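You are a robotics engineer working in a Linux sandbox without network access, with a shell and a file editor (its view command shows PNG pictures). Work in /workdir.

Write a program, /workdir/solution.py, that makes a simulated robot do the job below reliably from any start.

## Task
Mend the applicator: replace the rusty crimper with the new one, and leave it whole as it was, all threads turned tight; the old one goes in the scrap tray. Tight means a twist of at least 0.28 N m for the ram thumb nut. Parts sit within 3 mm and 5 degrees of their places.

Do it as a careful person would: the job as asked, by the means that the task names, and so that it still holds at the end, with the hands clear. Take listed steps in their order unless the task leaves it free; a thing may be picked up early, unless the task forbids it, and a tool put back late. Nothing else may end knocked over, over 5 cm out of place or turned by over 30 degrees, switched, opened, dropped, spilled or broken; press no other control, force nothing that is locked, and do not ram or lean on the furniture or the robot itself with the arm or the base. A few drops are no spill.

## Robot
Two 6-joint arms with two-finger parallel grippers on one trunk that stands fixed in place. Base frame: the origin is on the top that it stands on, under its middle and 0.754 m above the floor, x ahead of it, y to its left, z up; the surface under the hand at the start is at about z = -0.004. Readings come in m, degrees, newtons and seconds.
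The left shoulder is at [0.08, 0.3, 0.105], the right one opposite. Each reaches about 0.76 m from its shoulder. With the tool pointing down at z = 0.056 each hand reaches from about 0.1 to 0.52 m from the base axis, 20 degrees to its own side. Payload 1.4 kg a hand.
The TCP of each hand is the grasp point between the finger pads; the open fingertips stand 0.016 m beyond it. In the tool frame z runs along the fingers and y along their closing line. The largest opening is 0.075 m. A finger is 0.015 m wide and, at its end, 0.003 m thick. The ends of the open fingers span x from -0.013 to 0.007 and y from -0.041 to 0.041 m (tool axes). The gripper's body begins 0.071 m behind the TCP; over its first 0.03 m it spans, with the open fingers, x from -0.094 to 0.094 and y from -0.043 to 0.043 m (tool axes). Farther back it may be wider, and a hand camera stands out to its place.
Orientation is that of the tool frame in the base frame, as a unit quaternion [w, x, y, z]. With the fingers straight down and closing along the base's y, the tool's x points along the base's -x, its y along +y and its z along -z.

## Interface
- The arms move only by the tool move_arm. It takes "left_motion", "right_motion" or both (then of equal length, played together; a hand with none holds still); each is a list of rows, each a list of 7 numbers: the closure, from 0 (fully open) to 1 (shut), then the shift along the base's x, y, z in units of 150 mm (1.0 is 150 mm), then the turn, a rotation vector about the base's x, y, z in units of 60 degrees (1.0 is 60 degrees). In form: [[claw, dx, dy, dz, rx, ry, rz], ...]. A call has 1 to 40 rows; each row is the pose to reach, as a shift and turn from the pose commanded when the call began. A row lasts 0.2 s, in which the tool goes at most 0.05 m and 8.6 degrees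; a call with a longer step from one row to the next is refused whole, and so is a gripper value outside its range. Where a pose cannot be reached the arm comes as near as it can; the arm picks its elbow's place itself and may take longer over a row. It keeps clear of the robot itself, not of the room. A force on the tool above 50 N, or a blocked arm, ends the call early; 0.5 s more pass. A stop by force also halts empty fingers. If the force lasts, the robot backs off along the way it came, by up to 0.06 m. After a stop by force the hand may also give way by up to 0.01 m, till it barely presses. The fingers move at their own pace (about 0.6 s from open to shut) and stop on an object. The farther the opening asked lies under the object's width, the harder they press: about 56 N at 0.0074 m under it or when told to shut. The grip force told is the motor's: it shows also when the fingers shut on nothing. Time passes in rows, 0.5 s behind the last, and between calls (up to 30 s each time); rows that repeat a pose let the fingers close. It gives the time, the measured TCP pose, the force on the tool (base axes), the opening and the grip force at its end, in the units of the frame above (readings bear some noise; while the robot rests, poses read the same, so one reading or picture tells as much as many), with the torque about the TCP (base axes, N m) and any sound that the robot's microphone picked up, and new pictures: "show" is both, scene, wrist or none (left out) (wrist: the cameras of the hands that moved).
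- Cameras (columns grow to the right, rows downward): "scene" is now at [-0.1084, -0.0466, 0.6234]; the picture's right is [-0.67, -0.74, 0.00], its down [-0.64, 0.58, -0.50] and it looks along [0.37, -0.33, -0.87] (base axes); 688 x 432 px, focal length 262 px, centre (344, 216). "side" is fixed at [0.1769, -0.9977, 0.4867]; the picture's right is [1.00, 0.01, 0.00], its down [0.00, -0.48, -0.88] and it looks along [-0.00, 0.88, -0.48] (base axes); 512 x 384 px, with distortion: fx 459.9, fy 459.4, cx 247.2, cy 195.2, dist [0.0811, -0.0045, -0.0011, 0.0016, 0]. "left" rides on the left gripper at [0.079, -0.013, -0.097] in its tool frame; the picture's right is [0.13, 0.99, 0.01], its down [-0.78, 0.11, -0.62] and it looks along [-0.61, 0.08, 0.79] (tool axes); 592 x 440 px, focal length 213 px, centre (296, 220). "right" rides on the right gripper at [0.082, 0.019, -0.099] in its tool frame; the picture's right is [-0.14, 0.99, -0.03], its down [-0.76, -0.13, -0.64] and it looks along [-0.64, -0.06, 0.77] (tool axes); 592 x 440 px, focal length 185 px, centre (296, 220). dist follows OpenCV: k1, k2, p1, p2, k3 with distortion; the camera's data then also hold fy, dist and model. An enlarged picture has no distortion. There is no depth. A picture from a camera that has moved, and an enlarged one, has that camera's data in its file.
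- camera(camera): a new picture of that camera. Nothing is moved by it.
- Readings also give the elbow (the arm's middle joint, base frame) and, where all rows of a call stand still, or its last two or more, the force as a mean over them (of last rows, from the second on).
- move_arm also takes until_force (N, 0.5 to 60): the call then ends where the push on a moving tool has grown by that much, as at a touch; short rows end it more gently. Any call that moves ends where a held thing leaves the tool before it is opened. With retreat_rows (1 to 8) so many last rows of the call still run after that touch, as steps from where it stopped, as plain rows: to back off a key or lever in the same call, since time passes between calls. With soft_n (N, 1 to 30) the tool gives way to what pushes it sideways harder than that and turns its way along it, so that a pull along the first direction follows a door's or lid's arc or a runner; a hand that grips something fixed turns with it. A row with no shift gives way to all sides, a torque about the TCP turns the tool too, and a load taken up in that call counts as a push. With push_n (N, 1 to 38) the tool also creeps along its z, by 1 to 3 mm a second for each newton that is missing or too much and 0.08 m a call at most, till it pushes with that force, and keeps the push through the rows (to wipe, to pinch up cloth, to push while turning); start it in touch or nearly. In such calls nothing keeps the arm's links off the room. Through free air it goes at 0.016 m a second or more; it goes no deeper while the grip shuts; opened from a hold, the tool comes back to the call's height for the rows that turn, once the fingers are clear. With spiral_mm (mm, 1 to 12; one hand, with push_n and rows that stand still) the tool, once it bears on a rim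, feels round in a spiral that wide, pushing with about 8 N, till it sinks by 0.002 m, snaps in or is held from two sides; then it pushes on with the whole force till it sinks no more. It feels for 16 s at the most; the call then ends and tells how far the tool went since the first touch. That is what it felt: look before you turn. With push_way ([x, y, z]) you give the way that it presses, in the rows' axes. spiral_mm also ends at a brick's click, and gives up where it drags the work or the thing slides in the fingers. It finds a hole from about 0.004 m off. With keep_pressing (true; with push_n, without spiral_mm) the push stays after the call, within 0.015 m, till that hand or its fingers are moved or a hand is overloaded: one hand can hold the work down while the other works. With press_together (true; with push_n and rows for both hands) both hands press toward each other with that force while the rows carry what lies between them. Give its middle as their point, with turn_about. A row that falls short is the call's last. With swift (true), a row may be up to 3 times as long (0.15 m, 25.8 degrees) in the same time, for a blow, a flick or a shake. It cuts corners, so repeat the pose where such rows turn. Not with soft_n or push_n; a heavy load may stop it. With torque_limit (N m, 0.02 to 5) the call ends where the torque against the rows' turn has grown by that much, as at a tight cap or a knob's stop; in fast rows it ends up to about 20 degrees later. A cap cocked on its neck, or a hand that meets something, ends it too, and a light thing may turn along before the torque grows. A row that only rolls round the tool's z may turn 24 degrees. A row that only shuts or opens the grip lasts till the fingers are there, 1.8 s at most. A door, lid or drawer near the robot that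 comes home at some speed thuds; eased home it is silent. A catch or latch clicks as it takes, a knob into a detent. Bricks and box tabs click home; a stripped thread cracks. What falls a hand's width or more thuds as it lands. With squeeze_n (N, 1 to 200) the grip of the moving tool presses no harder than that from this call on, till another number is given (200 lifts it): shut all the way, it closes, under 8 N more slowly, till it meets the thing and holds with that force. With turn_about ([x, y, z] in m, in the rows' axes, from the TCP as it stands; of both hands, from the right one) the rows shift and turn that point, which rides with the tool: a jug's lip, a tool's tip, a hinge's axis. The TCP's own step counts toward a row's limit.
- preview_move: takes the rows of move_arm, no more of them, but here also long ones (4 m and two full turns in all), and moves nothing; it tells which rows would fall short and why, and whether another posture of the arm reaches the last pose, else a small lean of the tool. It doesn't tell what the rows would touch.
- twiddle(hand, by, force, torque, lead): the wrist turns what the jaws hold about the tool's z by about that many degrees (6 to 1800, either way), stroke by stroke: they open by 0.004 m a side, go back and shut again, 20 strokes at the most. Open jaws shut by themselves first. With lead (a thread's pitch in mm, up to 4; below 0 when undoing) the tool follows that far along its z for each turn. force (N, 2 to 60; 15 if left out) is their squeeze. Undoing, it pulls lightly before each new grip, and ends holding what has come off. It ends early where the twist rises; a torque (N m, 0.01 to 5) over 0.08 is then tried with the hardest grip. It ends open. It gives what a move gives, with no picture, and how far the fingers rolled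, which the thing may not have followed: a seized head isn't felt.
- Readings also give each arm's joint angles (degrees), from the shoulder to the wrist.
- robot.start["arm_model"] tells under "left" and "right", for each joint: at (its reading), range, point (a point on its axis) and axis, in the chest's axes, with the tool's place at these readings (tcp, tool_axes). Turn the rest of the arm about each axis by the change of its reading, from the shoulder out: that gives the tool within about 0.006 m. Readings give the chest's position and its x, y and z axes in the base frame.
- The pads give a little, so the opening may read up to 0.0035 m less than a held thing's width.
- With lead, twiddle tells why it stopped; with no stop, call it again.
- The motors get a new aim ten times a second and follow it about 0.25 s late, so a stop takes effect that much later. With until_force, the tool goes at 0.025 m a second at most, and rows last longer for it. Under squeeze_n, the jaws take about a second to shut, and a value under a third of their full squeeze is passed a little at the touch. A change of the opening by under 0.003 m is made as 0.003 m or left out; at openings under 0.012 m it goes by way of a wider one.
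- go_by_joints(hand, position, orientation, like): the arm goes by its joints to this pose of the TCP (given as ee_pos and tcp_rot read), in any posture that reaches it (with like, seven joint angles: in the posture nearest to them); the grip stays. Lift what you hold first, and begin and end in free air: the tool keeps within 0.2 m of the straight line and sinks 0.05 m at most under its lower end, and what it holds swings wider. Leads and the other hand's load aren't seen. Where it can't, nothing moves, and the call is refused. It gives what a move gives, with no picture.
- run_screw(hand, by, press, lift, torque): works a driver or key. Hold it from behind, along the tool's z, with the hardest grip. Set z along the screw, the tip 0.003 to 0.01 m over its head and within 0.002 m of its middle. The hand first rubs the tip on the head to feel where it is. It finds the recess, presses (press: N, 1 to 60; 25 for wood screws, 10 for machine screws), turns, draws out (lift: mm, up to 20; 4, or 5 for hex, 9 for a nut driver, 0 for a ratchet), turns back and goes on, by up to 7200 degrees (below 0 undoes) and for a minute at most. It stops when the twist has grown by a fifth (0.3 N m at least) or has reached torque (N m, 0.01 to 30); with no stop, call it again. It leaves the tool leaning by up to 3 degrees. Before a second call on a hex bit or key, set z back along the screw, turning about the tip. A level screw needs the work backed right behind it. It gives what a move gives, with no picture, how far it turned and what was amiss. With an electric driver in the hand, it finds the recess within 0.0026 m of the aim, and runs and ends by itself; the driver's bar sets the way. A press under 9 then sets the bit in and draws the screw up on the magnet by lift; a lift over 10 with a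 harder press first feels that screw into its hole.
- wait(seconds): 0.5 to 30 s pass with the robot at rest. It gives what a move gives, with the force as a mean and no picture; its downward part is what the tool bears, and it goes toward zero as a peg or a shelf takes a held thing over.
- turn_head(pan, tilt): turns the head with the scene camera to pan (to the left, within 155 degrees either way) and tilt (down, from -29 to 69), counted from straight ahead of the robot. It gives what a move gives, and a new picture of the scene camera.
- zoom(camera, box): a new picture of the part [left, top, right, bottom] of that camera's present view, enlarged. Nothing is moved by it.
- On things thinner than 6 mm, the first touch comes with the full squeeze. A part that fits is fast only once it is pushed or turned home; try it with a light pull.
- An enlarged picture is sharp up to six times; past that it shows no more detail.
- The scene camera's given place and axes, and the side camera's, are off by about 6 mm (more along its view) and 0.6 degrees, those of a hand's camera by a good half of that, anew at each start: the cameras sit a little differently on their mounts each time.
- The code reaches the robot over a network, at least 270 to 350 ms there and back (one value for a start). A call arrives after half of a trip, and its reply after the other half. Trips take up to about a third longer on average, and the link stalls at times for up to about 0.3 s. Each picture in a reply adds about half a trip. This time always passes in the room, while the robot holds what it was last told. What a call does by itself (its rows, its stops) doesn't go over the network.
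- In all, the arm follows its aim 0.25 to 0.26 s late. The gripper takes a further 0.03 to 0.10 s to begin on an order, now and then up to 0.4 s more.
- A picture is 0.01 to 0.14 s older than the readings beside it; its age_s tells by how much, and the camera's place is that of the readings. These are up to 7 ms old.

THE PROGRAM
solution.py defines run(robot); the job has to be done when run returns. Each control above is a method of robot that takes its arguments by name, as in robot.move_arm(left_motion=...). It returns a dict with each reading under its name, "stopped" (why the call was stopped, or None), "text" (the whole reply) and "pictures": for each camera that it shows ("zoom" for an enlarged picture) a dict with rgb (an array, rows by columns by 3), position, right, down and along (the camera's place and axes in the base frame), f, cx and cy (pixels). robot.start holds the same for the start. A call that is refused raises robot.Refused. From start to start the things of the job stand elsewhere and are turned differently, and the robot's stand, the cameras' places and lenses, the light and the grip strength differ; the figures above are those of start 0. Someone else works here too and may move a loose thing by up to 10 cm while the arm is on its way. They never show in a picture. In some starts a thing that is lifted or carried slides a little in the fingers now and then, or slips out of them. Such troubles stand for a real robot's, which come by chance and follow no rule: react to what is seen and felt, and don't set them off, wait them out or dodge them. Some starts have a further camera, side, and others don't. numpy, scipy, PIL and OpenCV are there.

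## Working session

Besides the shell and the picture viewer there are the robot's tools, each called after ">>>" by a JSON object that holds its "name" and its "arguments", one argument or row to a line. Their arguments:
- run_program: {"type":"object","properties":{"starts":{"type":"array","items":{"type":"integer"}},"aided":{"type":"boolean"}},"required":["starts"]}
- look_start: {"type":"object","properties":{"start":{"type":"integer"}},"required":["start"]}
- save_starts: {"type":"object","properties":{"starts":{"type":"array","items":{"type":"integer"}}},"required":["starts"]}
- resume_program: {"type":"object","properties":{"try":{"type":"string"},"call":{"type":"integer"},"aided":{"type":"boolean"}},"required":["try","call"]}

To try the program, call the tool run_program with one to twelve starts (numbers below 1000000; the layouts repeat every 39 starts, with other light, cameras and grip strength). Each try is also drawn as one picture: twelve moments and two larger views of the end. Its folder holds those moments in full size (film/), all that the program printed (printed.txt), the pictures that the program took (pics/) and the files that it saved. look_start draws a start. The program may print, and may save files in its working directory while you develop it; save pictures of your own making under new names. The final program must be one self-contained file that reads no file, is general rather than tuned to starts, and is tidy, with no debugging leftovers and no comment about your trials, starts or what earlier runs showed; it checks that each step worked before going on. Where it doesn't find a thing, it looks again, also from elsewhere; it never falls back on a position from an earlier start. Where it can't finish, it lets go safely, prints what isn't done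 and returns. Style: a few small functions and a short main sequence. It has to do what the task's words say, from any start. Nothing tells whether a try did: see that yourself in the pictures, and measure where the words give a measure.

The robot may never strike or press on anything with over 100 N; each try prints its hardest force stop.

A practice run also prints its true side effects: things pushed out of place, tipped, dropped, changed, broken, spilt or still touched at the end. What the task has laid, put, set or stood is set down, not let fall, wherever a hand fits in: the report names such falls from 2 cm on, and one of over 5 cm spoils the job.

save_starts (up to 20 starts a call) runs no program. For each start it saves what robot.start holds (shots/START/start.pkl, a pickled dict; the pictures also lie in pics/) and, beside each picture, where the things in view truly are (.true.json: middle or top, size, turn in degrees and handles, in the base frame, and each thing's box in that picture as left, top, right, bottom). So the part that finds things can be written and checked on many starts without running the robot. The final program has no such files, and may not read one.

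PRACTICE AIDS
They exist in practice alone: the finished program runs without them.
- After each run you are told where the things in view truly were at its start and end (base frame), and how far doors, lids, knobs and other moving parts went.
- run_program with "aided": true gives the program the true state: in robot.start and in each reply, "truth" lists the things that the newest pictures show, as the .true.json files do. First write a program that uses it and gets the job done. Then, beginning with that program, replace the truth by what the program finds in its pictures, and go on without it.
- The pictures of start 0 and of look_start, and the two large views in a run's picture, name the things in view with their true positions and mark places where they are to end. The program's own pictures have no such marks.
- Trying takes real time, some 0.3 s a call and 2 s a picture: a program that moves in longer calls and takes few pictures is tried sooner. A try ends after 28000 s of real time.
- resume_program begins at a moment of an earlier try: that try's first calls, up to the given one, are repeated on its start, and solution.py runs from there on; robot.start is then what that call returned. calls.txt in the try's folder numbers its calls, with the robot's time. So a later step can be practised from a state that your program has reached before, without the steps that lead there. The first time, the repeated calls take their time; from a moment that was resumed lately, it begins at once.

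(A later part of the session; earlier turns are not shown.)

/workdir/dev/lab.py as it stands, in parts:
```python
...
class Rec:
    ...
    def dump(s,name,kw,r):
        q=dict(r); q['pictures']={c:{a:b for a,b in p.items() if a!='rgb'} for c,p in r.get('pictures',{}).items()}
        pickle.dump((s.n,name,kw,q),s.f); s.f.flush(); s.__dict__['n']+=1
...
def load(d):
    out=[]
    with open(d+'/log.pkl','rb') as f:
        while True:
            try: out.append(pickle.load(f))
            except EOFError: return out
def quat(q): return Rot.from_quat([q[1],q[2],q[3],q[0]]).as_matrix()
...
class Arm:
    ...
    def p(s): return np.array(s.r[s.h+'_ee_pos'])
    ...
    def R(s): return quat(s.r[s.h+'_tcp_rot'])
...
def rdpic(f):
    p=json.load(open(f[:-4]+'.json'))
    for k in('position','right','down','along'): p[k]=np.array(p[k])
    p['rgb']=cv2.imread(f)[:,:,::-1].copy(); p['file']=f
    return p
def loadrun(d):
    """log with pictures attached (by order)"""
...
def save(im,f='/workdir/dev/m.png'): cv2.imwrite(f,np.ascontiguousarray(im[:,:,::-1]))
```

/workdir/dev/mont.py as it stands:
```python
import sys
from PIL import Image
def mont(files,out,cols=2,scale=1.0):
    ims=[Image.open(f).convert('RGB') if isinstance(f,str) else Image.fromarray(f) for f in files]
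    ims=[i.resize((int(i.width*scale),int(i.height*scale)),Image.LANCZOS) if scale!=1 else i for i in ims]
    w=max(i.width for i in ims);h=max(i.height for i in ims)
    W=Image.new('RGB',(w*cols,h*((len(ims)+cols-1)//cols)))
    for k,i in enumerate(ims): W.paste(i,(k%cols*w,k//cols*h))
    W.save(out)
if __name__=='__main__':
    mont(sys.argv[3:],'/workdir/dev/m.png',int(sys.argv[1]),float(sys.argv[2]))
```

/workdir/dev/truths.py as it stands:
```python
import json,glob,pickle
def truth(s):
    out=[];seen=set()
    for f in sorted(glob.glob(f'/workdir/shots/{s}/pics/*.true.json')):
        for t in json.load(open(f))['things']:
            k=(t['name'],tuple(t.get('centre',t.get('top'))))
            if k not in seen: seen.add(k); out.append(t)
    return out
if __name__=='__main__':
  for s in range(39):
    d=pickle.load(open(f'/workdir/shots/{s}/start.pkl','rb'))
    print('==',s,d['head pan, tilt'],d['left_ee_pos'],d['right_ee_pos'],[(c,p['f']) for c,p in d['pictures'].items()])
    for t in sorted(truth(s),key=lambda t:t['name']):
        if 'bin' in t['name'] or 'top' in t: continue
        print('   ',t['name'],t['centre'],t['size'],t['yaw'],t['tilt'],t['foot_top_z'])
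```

>>> {"name": "run_program", "arguments": {
  "starts": [0,4,5,7],
  "aided": true
}}

```text
start 0: the program ran to its end; ended at 68 s after 54 calls; force stops 0; side effects: none; picture: runs/005_start0/film.png
truly, at the start (base frame, m): crimper middle [0.174, -0.456, 0.014], turned -58.0 degrees; blue spacer middle [0.253, -0.33, 0.039], turned -84.0 degrees; outer punch middle [0.255, -0.344, 0.047], turned -84.0 degrees; clamp plate middle [0.253, -0.33, 0.055], turned -84.0 degrees; ram thumb nut middle [0.25, -0.304, 0.067], turned -84.0 degrees; ram thumb nut middle [0.256, -0.355, 0.067], turned 54.0 degrees; rusty crimper middle [0.255, -0.347, 0.03], turned -84.0 degrees; scrap tray top [0.215, -0.062, 0.0], turned -116.0 degrees; leaflet middle [0.52, -0.3, 0.129], turned -84.0 degrees; shims bin middle [0.568, 0.339, 0.056], turned -84.0 degrees; pawls bin middle [0.585, 0.178, 0.056], turned -84.0 degrees; crimper rest middle [0.167, -0.452, 0.003], turned -87.0 degrees; scrap tray middle [0.215, -0.062, 0.009], turned -116.0 degrees; guides bin middle [0.603, 0.017, 0.056], turned -84.0 degrees; washers bin middle [0.534, 0.647, 0.056], turned -83.0 degrees; spacers bin middle [0.669, -0.592, 0.056], turned -84.0 degrees
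truly, at the end (base frame, m): crimper middle [0.174, -0.456, 0.014], turned -58.0 degrees; blue spacer middle [0.253, -0.33, 0.039], turned -84.0 degrees; outer punch middle [0.255, -0.344, 0.047], turned -84.0 degrees; clamp plate middle [0.253, -0.33, 0.055], turned -84.0 degrees; ram thumb nut middle [0.25, -0.304, 0.067], turned -84.0 degrees; ram thumb nut middle [0.256, -0.355, 0.067], turned 54.0 degrees; rusty crimper middle [0.255, -0.347, 0.03], turned -84.0 degrees; scrap tray top [0.215, -0.062, 0.0], turned -116.0 degrees; shims bin middle [0.568, 0.339, 0.056], turned -84.0 degrees; crimper rest middle [0.167, -0.452, 0.003], turned -87.0 degrees; pawls bin middle [0.585, 0.178, 0.056], turned -84.0 degrees; leaflet middle [0.52, -0.3, 0.129], turned -84.0 degrees; scrap tray middle [0.215, -0.062, 0.009], turned -116.0 degrees; guides bin middle [0.603, 0.017, 0.056], turned -84.0 degrees; washers bin middle [0.534, 0.647, 0.056], turned -83.0 degrees
 3.9 [0.2812, -0.2954, 0.1392] [0.7, -1.0, 0.0, 102.5, 79.0, 89.6, 0.8] F [2.1, 0.0, 0.8] T [0.05, 0.02, 0.0] gap 0.0262 0.0 
 6.4 [0.2811, -0.2955, 0.1393] [0.7, -1.0, 0.0, 102.5, 79.1, 89.6, 0.8] F [1.2, -0.8, 1.0] T [0.03, 0.0, 0.0] gap 0.0 42.0 
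 9.1 [0.2812, -0.2956, 0.1392] [0.7, -1.0, 0.0, 102.5, 79.0, 89.6, 0.8] F [0.8, -0.1, -0.4] T [-0.01, 0.0, 0.02] gap 0.0751 0.0 
real 34.46162509918213

start 4: the program ran to its end; ended at 62 s after 54 calls; force stops 0; side effects: none; picture: runs/005_start4/film.png
truly, at the start (base frame, m): crimper middle [0.211, 0.119, 0.013], turned 73.0 degrees; blue spacer middle [0.264, 0.347, 0.042], turned -91.0 degrees; outer punch middle [0.264, 0.332, 0.051], turned -91.0 degrees; clamp plate middle [0.264, 0.347, 0.059], turned -91.0 degrees; ram thumb nut middle [0.265, 0.373, 0.071], turned -91.0 degrees; ram thumb nut middle [0.264, 0.32, 0.072], turned 29.0 degrees; rusty crimper middle [0.264, 0.328, 0.034], turned -91.0 degrees; scrap tray top [0.185, 0.623, 0.001], turned -84.0 degrees; leaflet middle [0.533, 0.344, 0.139], turned -91.0 degrees; anvils bin middle [0.641, -0.287, 0.057], turned -90.0 degrees; crimper rest middle [0.201, 0.135, 0.003], turned -89.0 degrees; dowels bin middle [0.644, -0.125, 0.057], turned -90.0 degrees; spacers bin middle [0.646, 0.037, 0.057], turned -91.0 degrees; scrap tray middle [0.185, 0.623, 0.01], turned -84.0 degrees; guides bin middle [0.653, 0.649, 0.057], turned -91.0 degrees
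truly, at the end (base frame, m): crimper middle [0.211, 0.119, 0.013], turned 73.0 degrees; blue spacer middle [0.264, 0.347, 0.042], turned -91.0 degrees; outer punch middle [0.264, 0.332, 0.051], turned -91.0 degrees; clamp plate middle [0.264, 0.347, 0.059], turned -91.0 degrees; ram thumb nut middle [0.265, 0.373, 0.071], turned -91.0 degrees; ram thumb nut middle [0.264, 0.32, 0.072], turned 29.0 degrees; rusty crimper middle [0.264, 0.328, 0.034], turned -91.0 degrees; scrap tray top [0.185, 0.623, 0.001], turned -84.0 degrees; anvils bin middle [0.641, -0.287, 0.057], turned -90.0 degrees; crimper rest middle [0.201, 0.135, 0.003], turned -89.0 degrees; leaflet middle [0.533, 0.344, 0.139], turned -91.0 degrees; dowels bin middle [0.644, -0.125, 0.057], turned -90.0 degrees; scrap tray middle [0.185, 0.623, 0.01], turned -84.0 degrees; spacers bin middle [0.646, 0.037, 0.057], turned -91.0 degrees
 3.7 [0.2828, 0.2959, 0.1398] [0.7, -1.0, 0.0, 102.3, 78.8, 89.7, 0.6] F [3.1, -0.4, 1.1] T [-0.03, 0.0, -0.02] gap 0.0261 0.0 
 6.0 [0.2828, 0.2961, 0.1397] [0.6, -1.0, 0.0, 102.3, 78.8, 89.7, 0.5] F [1.5, -0.3, 1.0] T [-0.04, -0.01, 0.01] gap 0.0 39.9 
 8.4 [0.2826, 0.296, 0.1395] [0.7, -1.0, 0.0, 102.3, 78.8, 89.8, 0.6] F [1.1, 0.2, 0.9] T [-0.02, 0.01, -0.04] gap 0.0749 0.0 
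real 30.37878441810608

start 5: the program ran to its end; ended at 66 s after 54 calls; force stops 0; side effects: none; picture: runs/005_start5/film.png
truly, at the start (base frame, m): crimper middle [0.149, 0.058, 0.015], turned -111.0 degrees; blue spacer middle [0.286, 0.156, 0.038], turned -96.0 degrees; outer punch middle [0.284, 0.143, 0.045], turned -96.0 degrees; clamp plate middle [0.286, 0.156, 0.053], turned -96.0 degrees; ram thumb nut middle [0.288, 0.179, 0.063], turned -96.0 degrees; ram thumb nut middle [0.283, 0.132, 0.063], turned -96.0 degrees; rusty crimper middle [0.284, 0.14, 0.03], turned -96.0 degrees; scrap tray top [0.335, 0.423, 0.003], turned -60.0 degrees; scrap tray middle [0.335, 0.423, 0.012], turned -60.0 degrees; leaflet middle [0.566, 0.124, 0.132], turned -97.0 degrees; dowels bin middle [0.621, -0.351, 0.064], turned -95.0 degrees; spacers bin middle [0.637, -0.189, 0.064], turned -96.0 degrees; anvils bin middle [0.604, -0.512, 0.064], turned -95.0 degrees; guides bin middle [0.7, 0.419, 0.064], turned -96.0 degrees; crimper rest middle [0.15, 0.061, 0.005], turned -111.0 degrees; pawls bin middle [0.717, 0.581, 0.064], turned -96.0 degrees
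truly, at the end (base frame, m): crimper middle [0.149, 0.058, 0.015], turned -111.0 degrees; blue spacer middle [0.286, 0.156, 0.038], turned -96.0 degrees; outer punch middle [0.284, 0.143, 0.045], turned -96.0 degrees; clamp plate middle [0.286, 0.156, 0.053], turned -96.0 degrees; ram thumb nut middle [0.288, 0.179, 0.063], turned -96.0 degrees; ram thumb nut middle [0.283, 0.132, 0.063], turned -96.0 degrees; rusty crimper middle [0.284, 0.14, 0.03], turned -96.0 degrees; scrap tray top [0.335, 0.423, 0.003], turned -60.0 degrees; crimper rest middle [0.15, 0.061, 0.005], turned -111.0 degrees; dowels bin middle [0.621, -0.351, 0.064], turned -95.0 degrees; spacers bin middle [0.637, -0.189, 0.064], turned -96.0 degrees; leaflet middle [0.566, 0.124, 0.132], turned -97.0 degrees; scrap tray middle [0.335, 0.423, 0.012], turned -60.0 degrees; anvils bin middle [0.604, -0.512, 0.064], turned -95.0 degrees
 3.8 [0.2814, 0.2949, 0.1386] [1.1, -1.3, 0.0, 102.8, 78.6, 90.0, 1.0] F [1.0, 0.0, 0.0] T [-0.01, 0.01, -0.05] gap 0.0263 0.1 
 6.2 [0.2814, 0.295, 0.1386] [1.1, -1.3, 0.0, 102.8, 78.6, 89.9, 0.9] F [0.4, -0.1, 0.2] T [-0.02, -0.02, 0.0] gap 0.0 40.3 
 8.8 [0.2815, 0.2954, 0.1386] [1.0, -1.3, 0.0, 102.8, 78.6, 89.9, 0.9] F [1.9, 0.4, 0.7] T [0.01, 0.03, -0.01] gap 0.0745 0.0 
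real 33.07247614860535

start 7: the program ran to its end; ended at 63 s after 54 calls; force stops 0; side effects: none; picture: runs/005_start7/film.png
truly, at the start (base frame, m): crimper middle [0.173, -0.549, 0.012], turned 76.0 degrees; blue spacer middle [0.269, -0.334, 0.035], turned -85.0 degrees; outer punch middle [0.27, -0.347, 0.042], turned -85.0 degrees; clamp plate middle [0.269, -0.334, 0.05], turned -85.0 degrees; ram thumb nut middle [0.267, -0.311, 0.061], turned -80.0 degrees; ram thumb nut middle [0.271, -0.358, 0.061], turned -60.0 degrees; rusty crimper middle [0.27, -0.35, 0.027], turned -85.0 degrees; scrap tray top [0.18, -0.051, 0.0], turned -100.0 degrees; leaflet middle [0.536, -0.31, 0.132], turned -85.0 degrees; shims bin middle [0.593, 0.328, 0.056], turned -85.0 degrees; pawls bin middle [0.608, 0.167, 0.056], turned -85.0 degrees; scrap tray middle [0.18, -0.051, 0.01], turned -100.0 degrees; crimper rest middle [0.16, -0.545, 0.002], turned -98.0 degrees; guides bin middle [0.623, 0.005, 0.056], turned -85.0 degrees; washers bin middle [0.563, 0.637, 0.056], turned -84.0 degrees; spacers bin middle [0.681, -0.604, 0.056], turned -85.0 degrees
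truly, at the end (base frame, m): crimper middle [0.173, -0.549, 0.012], turned 76.0 degrees; blue spacer middle [0.269, -0.334, 0.035], turned -85.0 degrees; outer punch middle [0.27, -0.347, 0.042], turned -85.0 degrees; clamp plate middle [0.269, -0.334, 0.05], turned -85.0 degrees; ram thumb nut middle [0.267, -0.311, 0.061], turned -80.0 degrees; ram thumb nut middle [0.271, -0.358, 0.061], turned -60.0 degrees; rusty crimper middle [0.27, -0.35, 0.027], turned -85.0 degrees; scrap tray top [0.18, -0.051, 0.0], turned -100.0 degrees; shims bin middle [0.593, 0.328, 0.056], turned -85.0 degrees; pawls bin middle [0.608, 0.167, 0.056], turned -85.0 degrees; leaflet middle [0.536, -0.31, 0.132], turned -85.0 degrees; crimper rest middle [0.16, -0.545, 0.002], turned -98.0 degrees; scrap tray middle [0.18, -0.051, 0.01], turned -100.0 degrees; guides bin middle [0.623, 0.005, 0.056], turned -85.0 degrees; washers bin middle [0.563, 0.637, 0.056], turned -84.0 degrees
 3.7 [0.2814, -0.2947, 0.1393] [0.9, -1.5, 0.0, 102.8, 78.6, 89.7, 1.0] F [0.3, -0.6, 0.3] T [-0.03, 0.0, 0.02] gap 0.0267 0.0 
 6.0 [0.2814, -0.2947, 0.1393] [0.9, -1.5, 0.0, 102.8, 78.6, 89.7, 1.0] F [0.3, -0.1, 0.0] T [0.06, -0.05, -0.01] gap 0.0 40.0 
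 8.5 [0.2814, -0.2947, 0.1393] [0.9, -1.5, 0.0, 102.8, 78.6, 89.7, 1.0] F [1.2, -0.4, 0.5] T [0.04, 0.01, 0.02] gap 0.0747 0.2 
real 31.53702402114868
```

```bash
cd /workdir
python3 dev/mont.py 3 1 $(ls runs/005_start0/pics/*zoom.png | head -3) $(ls runs/005_start4/pics/*zoom.png | head -3)
```

```text
(no output)
```

View /workdir/dev/m.png

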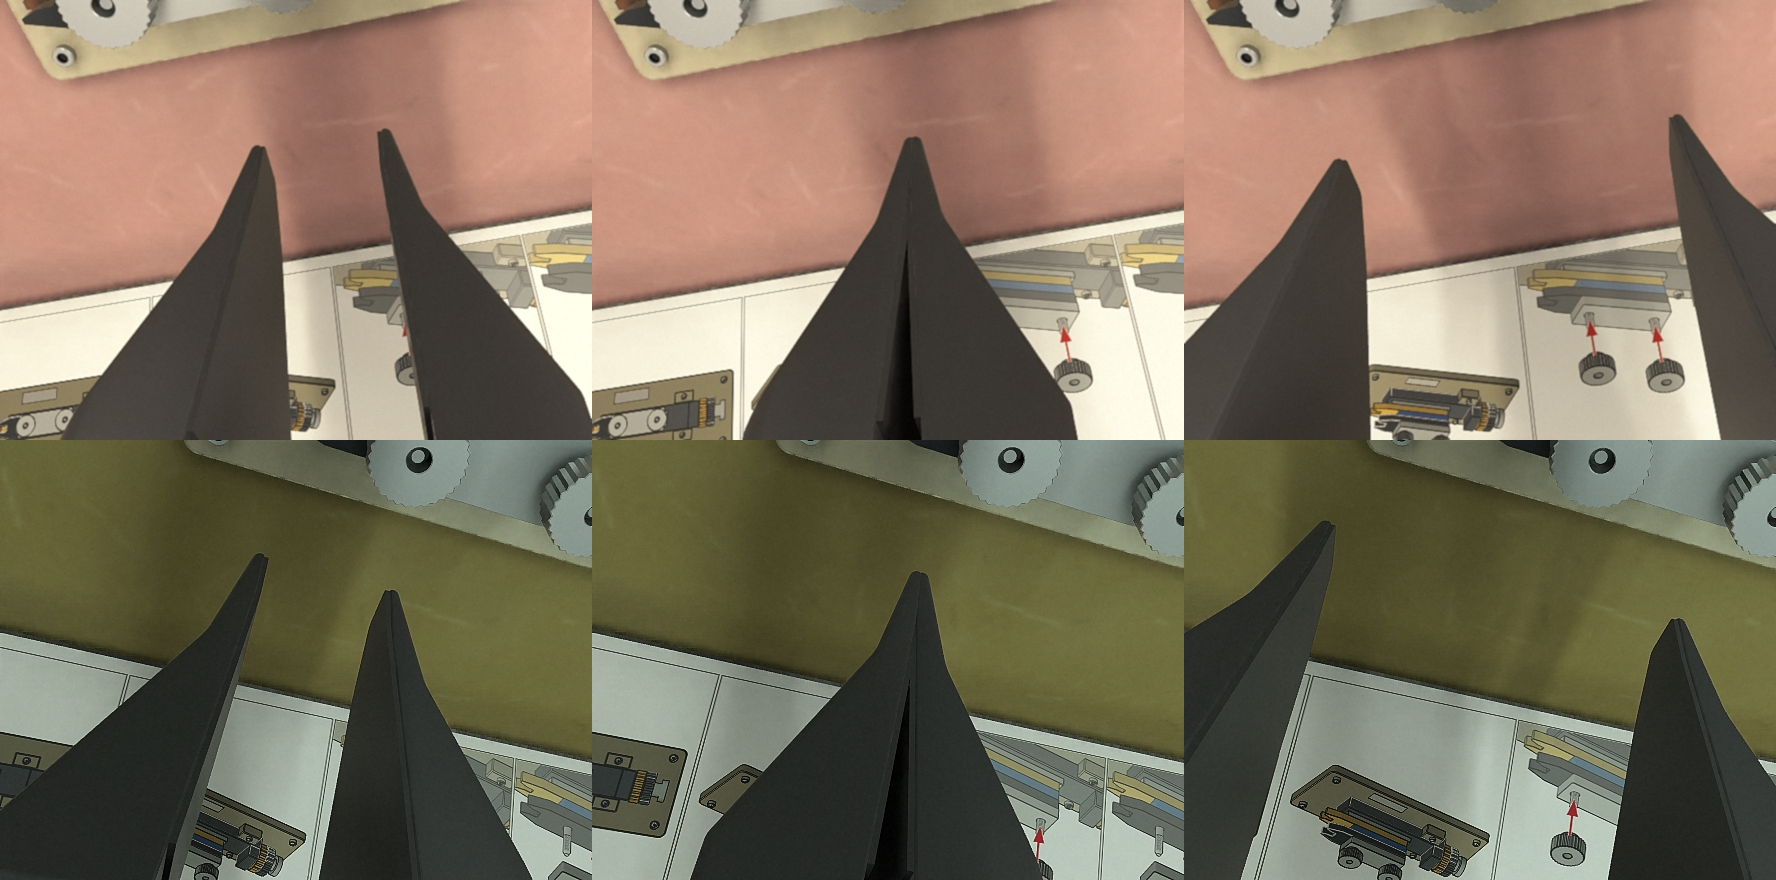

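```bash
cd /workdir/dev; cat > fing0.py <<'E'
from lab import *
ims=[]
for s,h in ((0,'right'),(4,'left'),(5,'left'),(7,'right')):
    L=loadrun(f'/workdir/runs/005_start{s}')
    V=[]
    for i,(n,name,kw,r) in enumerate(L):
        if name=='zoom' and len(V)<3:
            m=L[i-1][3]; p=rdpic(r['pictures']['zoom']['file']); R=quat(m[h+'_tcp_rot']); t=np.array(m[h+'_ee_pos'])
            q=dict(p,position=R.T@(p['position']-t)*1000,**{k:R.T@p[k] for k in('right','down','along')}); V.append((q,m[h+'_finger_gap']*500))
    def ray(i,uv,side):
        q,g=V[i]; d=q['along']+q['right']*(uv[0]-q['cx'])/q['f']+q['down']*(uv[1]-q['cy'])/q['f']; o=q['position'].copy()
        d[1]*=side;o[1]*=side;o[1]-=g; return o,d/np.linalg.norm(d)
    def tri(*rs):
        A=sum(np.eye(3)-np.outer(d,d) for o,d in rs);b=sum((np.eye(3)-np.outer(d,d))@o for o,d in rs);return np.round(np.linalg.solve(A,b),1)
    print(s,np.round(V[0][0]['position'],1))
    if s==0:
        print('tip out',tri(ray(0,(253,146),-1),ray(0,(389,129),1),ray(1,(314,138),-1),ray(1,(328,138),1),ray(2,(153,159),-1),ray(2,(495,115),1)))
        print('kink',tri(ray(0,(214,233),-1),ray(0,(426,208),1),ray(1,(287,217),-1),ray(1,(352,217),1),ray(2,(103,232),-1),ray(2,(554,189),1)))
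        print('far',tri(ray(0,(273,181),-1),ray(2,(177,195),-1),ray(2,(485,147),1)))
        print('kink2',tri(ray(0,(581,388),1),ray(1,(478,399),1)))
    q,g=V[2]; side=-np.sign(q['position'][1])
    X,Z=np.meshgrid(np.arange(-50,20,1/6),np.arange(-50,30,1/6))
    P=np.stack([X,X*0+side*g,Z],-1)-q['position']
    uv=np.stack([P@q['right']/(P@q['along'])*q['f']+q['cx']-.5,P@q['down']/(P@q['along'])*q['f']+q['cy']-.5],-1).astype('f4')
    im=cv2.remap(q['rgb'],uv,None,cv2.INTER_CUBIC); im=(255*(im/255)**.6).astype('u1')
    for x in range(-50,20,10):
        for z in range(-50,30,10): cv2.circle(im,((x+50)*6,(z+50)*6),3 if x==z==0 else 1,(255,0,0),-1)
    ims.append(im)
save(np.hstack(ims))
E
python3 fing0.py
```

```text
0 [ 81.2  19.6 -99.7]
tip out [-3.2  3.5 23. ]
kink [-4.2  9.1 -4.5]
far [-18.2   3.5  28.2]
kink2 [  8.2  25.8 -57.3]
4 [ 79.8 -14.9 -97.1]
5 [ 88.6 -11.1 -97.5]
7 [ 81.6  20.3 -98.8]
```

View /workdir/dev/m.png

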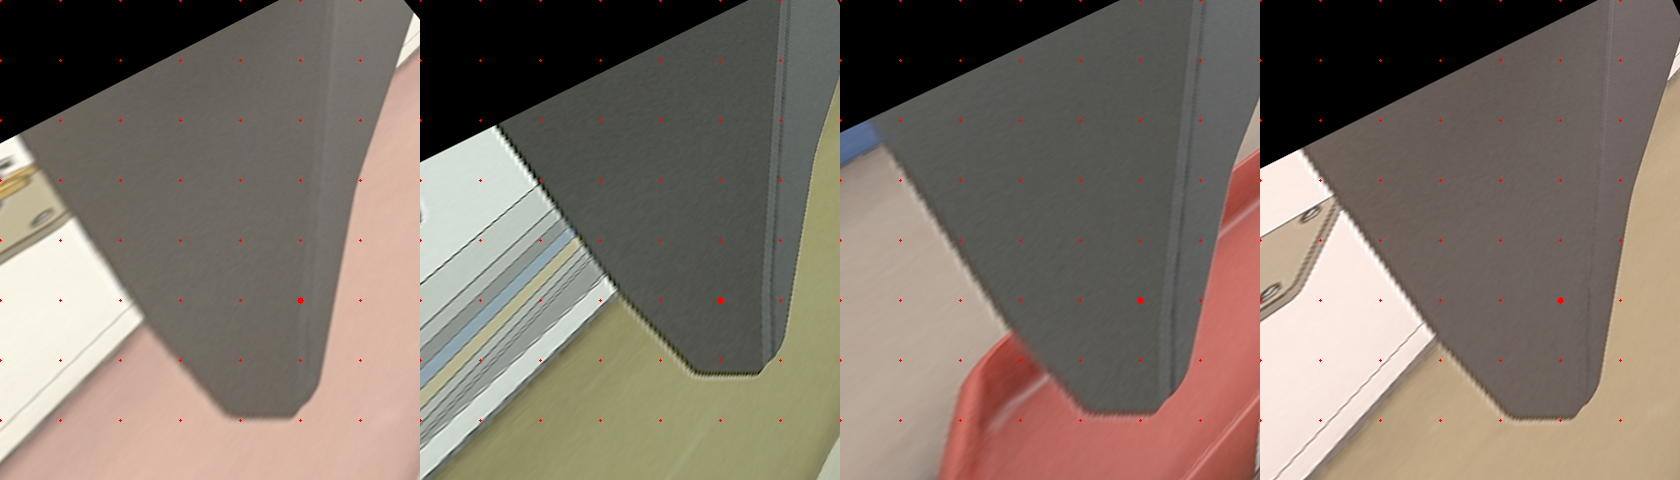

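```bash
cd /workdir/dev; cat > core0.py <<'E'
import cv2
import numpy as np
from scipy.optimize import least_squares
from scipy.spatial import ConvexHull
from scipy.spatial.transform import Rotation
inv, norm = np.linalg.inv, np.linalg.norm

def pose(shift=(0, 0, 0), turn=(0, 0, 0)):
    T = np.eye(4)
    T[:3, :3] = cv2.Rodrigues(np.radians(np.array(turn, float)))[0]
    T[:3, 3] = shift
    return T

def step(x): return pose(x[:3], x[3:])

def as_step(T):
    return np.r_[T[:3, 3], Rotation.from_matrix(T[:3, :3]).as_rotvec(degrees=True)]

def moved(T, points):
    return np.asarray(points, float) @ T[:3, :3].T + T[:3, 3]

def path(corners, bright=0, gap=1.5, closed=False):
    """Edge samples (point, tangent, polarity) along a line of corners."""
    corners = np.array(corners, float)
    rows = []
    for a, b in zip(corners, np.roll(corners, -1, 0) if closed else corners[1:]):
        n = max(1, int(norm(b - a) / gap))
        rows += [[*(a + (b - a) * (i + .5) / n), *((b - a) / norm(b - a)), bright] for i in range(n)]
    return np.array(rows)

def ring(x, y, z, radius, bright=0, n=20):
    a = np.arange(n) * 2 * np.pi / n
    c, s, o = np.cos(a), np.sin(a), np.zeros(n)
    return np.c_[x + radius * c, y + radius * s, o + z, -s, c, o, o + bright]

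def box(x0, x1, y0, y1, z0, z1):
    return np.array([(x, y, z) for x in (x0, x1) for y in (y0, y1) for z in (z0, z1)], float)

def hidden(points, solids, margin):
    """Which points (camera frame) lie behind any of the convex solids."""
    out = np.zeros(len(points), bool)
    for solid in solids:
        planes = ConvexHull(solid).equations
        eye = planes[:, 3] - margin
        here = points @ planes[:, :3].T + eye
        cross = here / (here - eye + 1e-12)
        enter = np.where(here > 0, np.where(eye < 0, cross, 2), 0).max(1)
        leave = np.where((here <= 0) & (eye > 0), cross, 1).min(1)
        out |= enter < leave
    return out

class Picture:
    def __init__(self, data):
        self.rgb = data["rgb"]
        self.image = cv2.GaussianBlur(self.rgb.astype("f4"), (0, 0), 0.8)
        self.f, self.centre = data["f"], np.array([data["cx"], data["cy"]]) - .5
        self.size = np.array(self.rgb.shape[1::-1])
        self.pose = np.eye(4)
        self.pose[:3, :3] = Rotation.from_matrix(np.c_[data["right"], data["down"], data["along"]]).as_matrix()
        self.pose[:3, 3] = 1000 * np.array(data["position"])

    def pixels(self, points):
        return points[..., :2] / np.maximum(points[..., 2:], 1) * self.f + self.centre

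    def sample(self, uv):
        return cv2.remap(self.image, uv.astype("f4"), None, cv2.INTER_LINEAR, borderMode=cv2.BORDER_REPLICATE)

    def trace(self, T, edges):
        uv = self.pixels(moved(T, edges[:, :3]))
        along = self.pixels(moved(T, edges[:, :3] + .1 * edges[:, 3:6])) - uv
        along /= norm(along, axis=1, keepdims=True) + 1e-9
        return uv, along[:, ::-1] * [1, -1]

    def visible(self, T, edges, own, others=()):
        points = moved(T, edges[:, :3])
        uv = self.pixels(points)
        ok = np.all((uv > 4) & (uv < self.size - 5), 1)
        return ok & ~hidden(points, [moved(T, s) for s in own], -.3) & ~hidden(points, others, 1.5)

    def steps(self, uv, normal, bright, reach):
        """Where, and how strongly, the colour steps along each normal."""
        offsets = np.arange(-reach - 2, reach + 3.)
        line = uv[:, None] + offsets[:, None] * normal[:, None]
        side = (normal[:, ::-1] * [1, -1])[:, None]
        colour = sum(self.sample(line + k * side) for k in (-1, 0, 1)) / 3
        slope = colour[:, 2:] - colour[:, :-2]
        size = norm(slope, axis=2)
        a, b, c = size[:, :-2], size[:, 1:-1], size[:, 2:]
        peak = (b > a) & (b >= c) & (slope[:, 1:-1].sum(2) * bright[:, None] >= 0)
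        where = offsets[2:-2] + np.clip((c - a) / (4 * b - 2 * a - 2 * c + 1e-6), -.5, .5)
        contrast = b / (colour[:, 2:-2].mean(2) + 40)
        return where, peak * np.clip((contrast - .04) / .2, 0, 1)

def fit(pic, edges, T0, spread, reaches=(10, 5, 3), x=None):
    x = np.zeros(6) if x is None else x
    prior = np.diag(1 / np.array(spread, float) ** 2)
    for reach in reaches:
        uv, normal = pic.trace(T0 @ step(x), edges)
        where, strength = pic.steps(uv, normal, edges[:, 6], reach)
        offset = lambda x: ((pic.pixels(moved(T0 @ step(x), edges[:, :3])) - uv) * normal).sum(1)
        J = np.array([offset(x + .01 * e) / .01 for e in np.eye(6)]).T
        rows = np.arange(len(edges))
        for width in reach * np.array([.6, .5, .4, .3, .25, .25]):
            miss = where - offset(x)[:, None]
            weight = strength / (1 + (miss / width) ** 2) ** 2
            best = weight.argmax(1)
            miss, weight = miss[rows, best], weight[rows, best]
            info = J.T @ (J * weight[:, None]) / 1.5 ** 2
            x = x + np.linalg.solve(info + prior, J.T @ (weight * miss) / 1.5 ** 2 - prior @ x)
    good = (abs(miss) < 1.2) & (weight > .02)
    return dict(T=T0 @ step(x), x=x, info=info, support=good.mean(), uv=uv + normal * where[rows, best][:, None], normal=normal, weight=weight, good=good, miss=miss)

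def responses(image, blur=1.5):
    """Edge strength of a picture in eight directions."""
    gx, gy = (cv2.Sobel(image, -1, *d, scale=.25) for d in ((1, 0), (0, 1)))
    level = image.mean(2) + 40
    out = []
    for a in np.arange(8) * np.pi / 8:
        across = norm(gx * np.cos(a) + gy * np.sin(a), axis=2) - 1.5 * norm(gy * np.cos(a) - gx * np.sin(a), axis=2)
        r = cv2.dilate(np.clip((across / level - .02) / .12, 0, 1).astype("f4"), np.ones((3, 3)))
        out.append(cv2.GaussianBlur(r, (0, 0), blur))
    return out

def votes(maps, uv, normal, reach):
    """Mean edge response for every shift of the traced edges."""
    total = np.zeros((2 * reach + 1,) * 2, "f4")
    bins = np.round(np.arctan2(normal[:, 1], normal[:, 0]) * 8 / np.pi).astype(int) % 8
    for (u, v), k in zip(np.round(uv).astype(int), bins):
        total += maps[k][v:v + 2 * reach + 1, u:u + 2 * reach + 1]
    return total / len(uv)

def coarse(pic, edges, T, reach=60):
    maps = [np.pad(m, reach + 100) for m in responses(pic.image, 2)]
    best = (-1,)
    for yaw in (-4, -2, 0, 2, 4):
        for k in (.96, .98, 1, 1.02, 1.04):
            G = T @ pose(turn=(0, 0, yaw)); G[:3, 3] *= k
            uv, normal = pic.trace(G, edges)
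            v = votes(maps, uv + 100, normal, reach)
            if v.max() > best[0]: best = (v.max(), G, uv + np.array(np.unravel_index(v.argmax(), v.shape))[::-1] - reach)
    _, G, uv = best
    r = least_squares(lambda x: (pic.pixels(moved(G @ step(x), edges[::5, :3])) - uv[::5]).ravel(), np.zeros(6))
    return G @ step(r.x)

def overlay(pic, T, edges, good=None, k=1, im=None):
    if im is None: im = cv2.resize(pic.rgb, None, fx=k, fy=k, interpolation=cv2.INTER_CUBIC)
    uv = (pic.pixels(moved(T, edges[:, :3])) + .5) * k - .5
    for i, p in enumerate(uv):
        cv2.circle(im, tuple(np.round(p).astype(int).tolist()), 0 if k == 1 else 1, (0, 255, 0) if good is None or good[i] else (255, 0, 0), -1)
    return im
E
cat > base0.py <<'E'
from core0 import *
from lab import loadrun,rdpic,save,quat,things,pickle
from truths import truth
P0=dict(px0=-121,px1=88,py=44.5,pz=10,sx1=77,sx0=-110,sy=34,sz=13,sri=2.2,sro=4.2,gx=-59,gy=22,gz=24.6,gri=1.8,gro=3.4,lx0=-12.6,lx1=31,ly0=-38.7,ly1=-25.5,rx1=46,ry=14,rz=26,hx0=-80,hx1=-68,hy=15,hz=42,nri=3.3,cx=34,cy=13)
def seg(a,b,n,bright=0):
    a=np.array(a,float);b=np.array(b,float)
    return np.array([[*(a+(b-a)*(i+.5)/n),*((b-a)/norm(b-a)),bright] for i in range(n)])
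def base(p,nz=(77,77)):
    globals().update(p)
    E={}
    E['plate']=np.vstack([seg((px0+8,s*py,pz),(px1-8,s*py,pz),50) for s in(-1,1)]+[seg((x,-py+8,pz),(x,py-8,pz),20) for x in(px0,px1)])
    E['sin']=np.vstack([ring(x,y,sz,sri,-1) for x in(sx0,sx1) for y in(-sy,sy)])
    E['sout']=np.vstack([ring(x,y,sz,sro,0) for x in(sx0,sx1) for y in(-sy,sy)])
    E['gin']=np.vstack([ring(gx,y,gz,gri,-1) for y in(-gy,gy)])
    E['gout']=np.vstack([ring(gx,y,gz,gro,0) for y in(-gy,gy)])
    c=[(lx0,ly0,10.1),(lx1,ly0,10.1),(lx1,ly1,10.1),(lx0,ly1,10.1)]
    E['label']=np.vstack([seg(c[i],c[(i+1)%4],(30,10)[i%2],1) for i in range(4)])
    E['ram']=np.vstack([seg((-64,s*ry,rz),(rx1-1,s*ry,rz),40) for s in(-1,1)]+[seg((rx1,-ry+1,rz),(rx1,ry-1,rz),12)])
    E['ramfoot']=np.vstack([seg((-44,s*ry,10),(rx1-1,s*ry,10),30) for s in(-1,1)]+[seg((rx1,-ry+1,10),(rx1,ry-1,10),12)])
    c=[(hx0,-hy,hz),(hx1,-hy,hz),(hx1,hy,hz),(hx0,hy,hz)]
    E['head']=np.vstack([seg(c[i],c[(i+1)%4],(6,14)[i%2]) for i in range(4)])
    E['nin']=np.vstack([ring(x,0,z,nri,-1) for x,z in zip((-25,25),nz)])
    E['nout']=np.vstack([ring(x,0,z,12.2,0,48) for x,z in zip((-25,25),nz)])
    E['clamp']=np.vstack([seg((-31,s*cy,62),(31,s*cy,62),30) for s in(-1,1)]+[seg((s*cx,-11,62),(s*cx,11,62),10) for s in(-1,1)])
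    S=[box(-85,rx1,-ry,ry,10,rz),box(hx0,hx1,-hy,hy,10,hz),box(-116,hx0-1,-17,17,10,44),box(-70,-48,-29,29,10,22),box(-34,34,-13,13,30,62),box(-34,68,-11,11,30,54)]+[np.vstack([ring(x,0,h,12.5)[:,:3] for h in(z-10,z)]) for x,z in zip((-25,25),nz)]
    return E,S
def finger_solids(gap):
    tip=np.array([(-8.5,0,16),(3,0,16),(-8.5,3,16),(3,3,16),(5,0,10),(5,0,-10),(2,9,-10),(-30,0,-10),(-28,9,-10)],float)
    top=np.array([(5,0,-10),(2,9,-10),(-30,0,-10),(-28,9,-10),(10,0,-75),(12,26,-60),(-75,0,-75),(-70,26,-60)],float)
    return [(s+[0,gap/2,0])*[1,k,1] for s in(tip,top) for k in(-1,1)]
def scale(s):
    T={t['name']:t for t in truth(s%39) if 'centre' in t}
    return 1000*sum(T[n]['size'][0] for n in['rusty crimper','blue spacer','outer punch','clamp plate'])/334,T
def views(run,s):
    k,T=scale(s); c=np.array(T['clamp plate']['centre'])*1000; h='left' if c[1]>0 else 'right'
    A=pose(c-[0,0,58*k],(0,0,T['clamp plate']['yaw']))
    L=loadrun(f'/workdir/runs/{run}_start{s}');V=[]
    for i,(n,name,kw,r) in enumerate(L):
        if name=='zoom':
            m=L[i-1][3]; pic=Picture(rdpic(r['pictures']['zoom']['file']))
            H=np.eye(4);H[:3,:3]=quat(m[h+'_tcp_rot']);H[:3,3]=np.array(m[h+'_ee_pos'])*1000
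            V.append(dict(pic=pic,H=H,gap=m[h+'_finger_gap']*1000,q=m[h+'_joint angles'],k=k,A=A,s=s,h=h,model=L[0][3]['arm_model'][h],m=m))
    return V
if __name__=='__main__':
    E,S=base(P0);E=np.vstack(list(E.values()));ims=[];out=[]
    for s in (0,4,5,7):
        for i,v in enumerate(views('005',s)[3:]):
            pic=v['pic'];T=inv(pic.pose)@v['A'];T[:3,3]/=v['k']
            oth=[moved(inv(pic.pose)@v['H'],x)/v['k'] for x in finger_solids(v['gap'])]
            e=E[pic.visible(T,E,S,oth)]
            T=coarse(pic,e[::2],T); f=fit(pic,e,T,[20]*3+[5]*3)
            print(s,i,round(f['support'],2),end='; ')
            v['T']=f['T'];v['oth']=oth;out.append(v)
            if (s,i) in((0,1),(5,9)): ims.append(overlay(pic,f['T'],e,f['good'],1.6))
    save(np.hstack(ims));pickle.dump(out,open('v005.pkl','wb'))
E
time python3 base0.py
```

```text
0 0 0.68; 0 1 0.7; 0 2 0.81; 0 3 0.81; 0 4 0.75; 0 5 0.71; 0 6 0.67; 0 7 0.7; 0 8 0.74; 0 9 0.79; 0 10 0.84; 0 11 0.81; 0 12 0.8; 0 13 0.75; 0 14 0.69; 4 0 0.69; 4 1 0.7; 4 2 0.89; 4 3 0.9; 4 4 0.75; 4 5 0.63; 4 6 0.67; 4 7 0.68; 4 8 0.69; 4 9 0.8; 4 10 0.83; 4 11 0.83; 4 12 0.85; 4 13 0.82; 4 14 0.7; 5 0 0.75; 5 1 0.74; 5 2 0.8; 5 3 0.85; 5 4 0.81; 5 5 0.68; 5 6 0.71; 5 7 0.76; 5 8 0.72; 5 9 0.82; 5 10 0.84; 5 11 0.85; 5 12 0.79; 5 13 0.81; 5 14 0.74; 7 0 0.52; 7 1 0.67; 7 2 0.87; 7 3 0.87; 7 4 0.8; 7 5 0.82; 7 6 0.7; 7 7 0.57; 7 8 0.8; 7 9 0.5; 7 10 0.83; 7 11 0.84; 7 12 0.8; 7 13 0.74; 7 14 0.56; 
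real	0m12.133s
user	0m10.870s
sys	0m1.357s
```

View /workdir/dev/m.png

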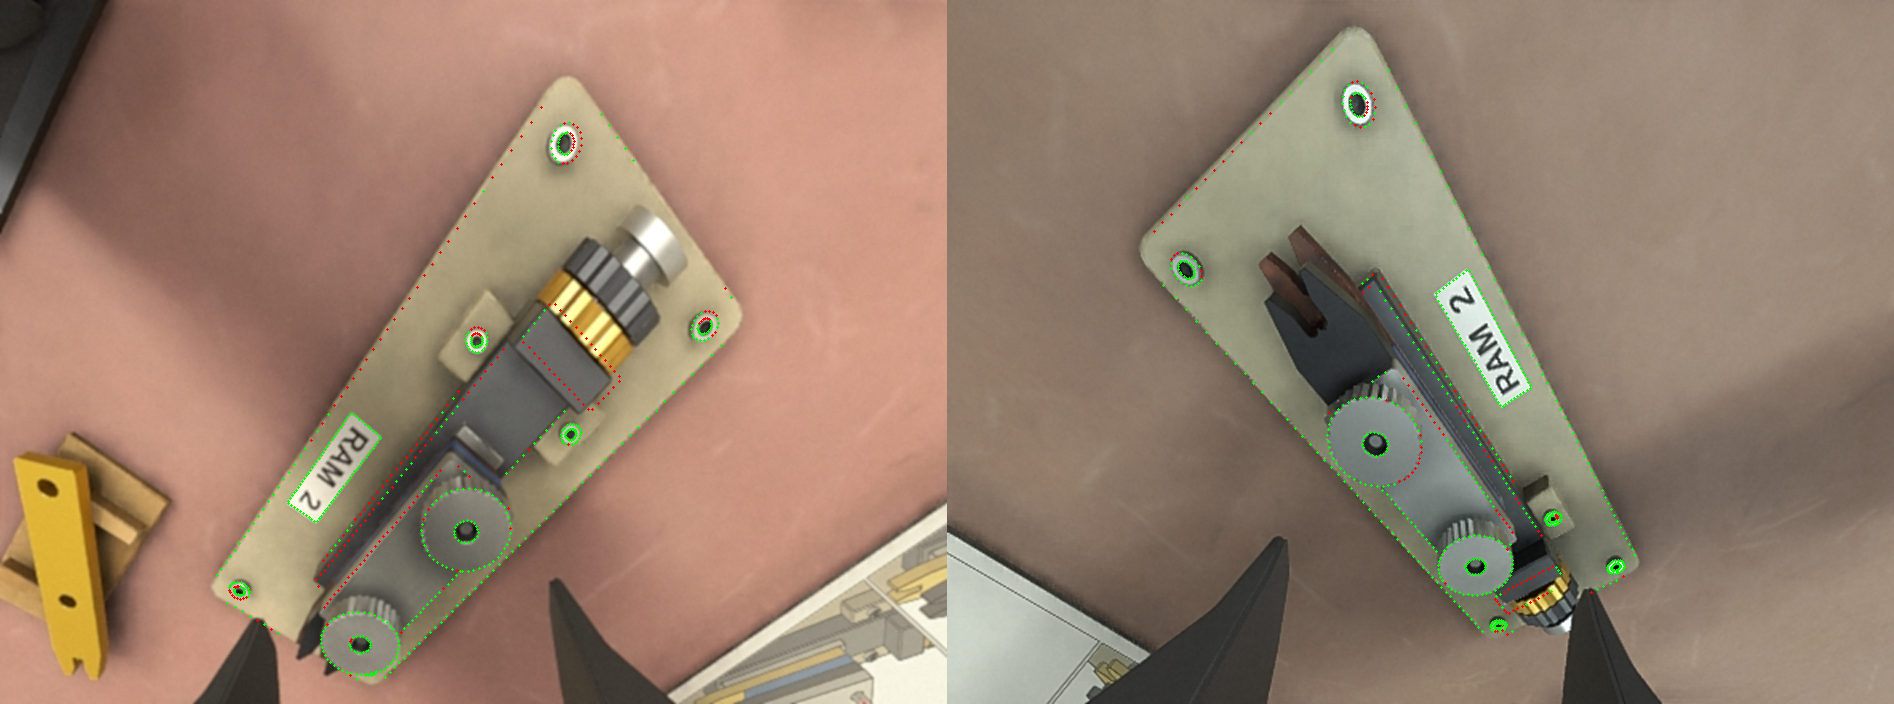

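```bash
cd /workdir/dev; cat > ba1.py <<'E'
from base0 import *
import base0
def refine(V,build,P,reaches=(6,5,4,3,3,3),sig=3,spread=[20]*3+[5]*3,verbose=True):
    names=list(P);P=dict(P);P00=np.array([P[n] for n in names])
    for reach in reaches:
        G,S=build(P);E=np.vstack(list(G.values()));lab=np.concatenate([[g]*len(e) for g,e in G.items()])
        dE=[(np.vstack(list(build(dict(P,**{n:P[n]+.01}))[0].values()))-E)[:,:3] for n in names]
        A=np.eye(len(names))/sig**2;b=A@(P00-[P[n] for n in names]);st={}
        for v in V:
            pic=v['pic'];ok=pic.visible(v['T'],E,S,v['oth']);e=E[ok]
            f=fit(pic,e,v['T'],spread,(reach,));T=v['T']=f['T'];v['fit']=f
            off=lambda T,X:((pic.pixels(moved(T,X))-f['uv'])*f['normal']).sum(1)
            r=off(T,e[:,:3])
            Jx=np.array([(off(T@step(.01*u),e[:,:3])-r)/.01 for u in np.eye(6)]).T
            Jp=np.array([(off(T,e[:,:3]+d[ok])-r)/.01 for d in dE]).T
            w=np.sqrt(f['weight'])[:,None];Jx*=w;Jp*=w;rw=r*w[:,0]
            Jp-=Jx@np.linalg.lstsq(Jx,Jp,rcond=1e-4)[0]
            A+=Jp.T@Jp;b-=Jp.T@rw
            for g in G: st.setdefault(g,[]).extend(r[lab[ok]==g])
        d=np.linalg.solve(A,b)
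        for n,x in zip(names,d):P[n]+=x
    if verbose: print({g:(round(float(np.mean(np.abs(r)<1.2)),2),round(float(np.median(np.abs(r))),2)) for g,r in st.items() if len(r)})
    return P
if __name__=='__main__':
    V=pickle.load(open('v005.pkl','rb'));R=[]
    P0.update(hx0=-78,hx1=-66,hy=14,hz=41,sri=2,sro=3.8,ry=13,rz=25)
    for s in(0,4,5,7):
        P=refine([v for v in V if v['s']==s],lambda P:base(P,(P['n0'],P['n1'])),dict(P0,n0=77.3,n1=77.3),(8,6,6,5,4,3,3,3))
        R.append(P)
    for n in R[0]: print(n,np.round([P[n] for P in R],2),end=' ')
    print([round(v['fit']['support'],2).item() for v in V])
    pickle.dump(V,open('v005b.pkl','wb'))
E
time python3 ba1.py
```

```text
{'plate': (1.0, 0.16), 'sin': (1.0, 0.22), 'sout': (0.81, 0.34), 'gin': (1.0, 0.14), 'gout': (0.97, 0.23), 'label': (1.0, 0.06), 'ram': (0.74, 0.71), 'ramfoot': (0.33, 1.34), 'head': (0.83, 0.36), 'nin': (0.99, 0.21), 'nout': (0.93, 0.33), 'clamp': (0.81, 0.51)}
{'plate': (1.0, 0.12), 'sin': (1.0, 0.18), 'sout': (0.82, 0.22), 'gin': (1.0, 0.15), 'gout': (0.86, 0.2), 'label': (1.0, 0.06), 'ram': (0.82, 0.51), 'ramfoot': (0.43, 1.34), 'head': (0.93, 0.17), 'nin': (0.99, 0.18), 'nout': (0.94, 0.37), 'clamp': (0.91, 0.29)}
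{'plate': (0.99, 0.14), 'sin': (1.0, 0.19), 'sout': (0.83, 0.31), 'gin': (0.99, 0.14), 'gout': (0.96, 0.19), 'label': (0.98, 0.07), 'ram': (0.82, 0.69), 'ramfoot': (0.93, 0.47), 'head': (0.83, 0.29), 'nin': (0.99, 0.15), 'nout': (0.95, 0.26), 'clamp': (0.89, 0.38)}
{'plate': (0.95, 0.13), 'sin': (0.94, 0.23), 'sout': (0.75, 0.59), 'gin': (0.93, 0.19), 'gout': (0.91, 0.24), 'label': (0.98, 0.07), 'ram': (0.88, 0.5), 'ramfoot': (0.72, 0.85), 'head': (0.82, 0.24), 'nin': (0.86, 0.19), 'nout': (0.87, 0.32), 'clamp': (0.84, 0.33)}
px0 [-120.13 -120.44 -120.31 -120.3 ] px1 [90.09 90.23 90.24 90.12] py [45.02 45.1  45.08 45.07] pz [8.98 8.99 9.09 9.11] sx1 [78.18 78.24 78.32 78.19] sx0 [-108.13 -108.39 -108.27 -108.28] sy [34.05 34.11 34.12 34.07] sz [13.87 13.95 13.98 13.92] sri [1.97 2.16 2.06 2.05] sro [3.7  3.64 3.68 3.71] gx [-58.02 -58.17 -58.09 -58.14] gy [21.56 21.58 21.61 21.57] gz [25.04 25.05 25.12 25.17] gri [1.47 1.75 1.56 1.68] gro [3.23 3.05 3.24 3.11] lx0 [-12.07 -12.1  -12.03 -12.07] lx1 [32.2  32.11 32.22 32.13] ly0 [-38.59 -38.61 -38.59 -38.55] ly1 [-25.4  -25.52 -25.47 -25.42] rx1 [47.72 47.57 47.4  47.53] ry [14.1  14.14 14.57 14.26] rz [24.55 24.49 25.42 24.98] hx0 [-77.09 -77.29 -77.19 -77.24] hx1 [-65.04 -65.12 -65.05 -65.12] hy [14.28 14.13 14.13 14.06] hz [38.37 38.3  38.27 38.41] nri [3.02 3.14 3.1  3.08] cx [34.37 34.21 34.29 34.1 ] cy [12.99 13.07 13.06 13.19] n0 [76.87 77.05 77.01 77.97] n1 [77.19 77.35 77.   77.98] [0.86, 0.86, 0.93, 0.92, 0.86, 0.92, 0.86, 0.9, 0.93, 0.89, 0.95, 0.95, 0.9, 0.93, 0.87, 0.88, 0.91, 0.97, 0.97, 0.89, 0.93, 0.88, 0.92, 0.95, 0.87, 0.95, 0.96, 0.92, 0.91, 0.89, 0.94, 0.9, 0.96, 0.98, 0.93, 0.84, 0.93, 0.94, 0.95, 0.93, 0.96, 0.96, 0.94, 0.94, 0.94, 0.58, 0.88, 0.97, 0.98, 0.9, 0.94, 0.93, 0.9, 0.95, 0.6, 0.93, 0.96, 0.92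, 0.96, 0.93]
real	0m8.824s
user	0m15.315s
sys	0m0.688s
```

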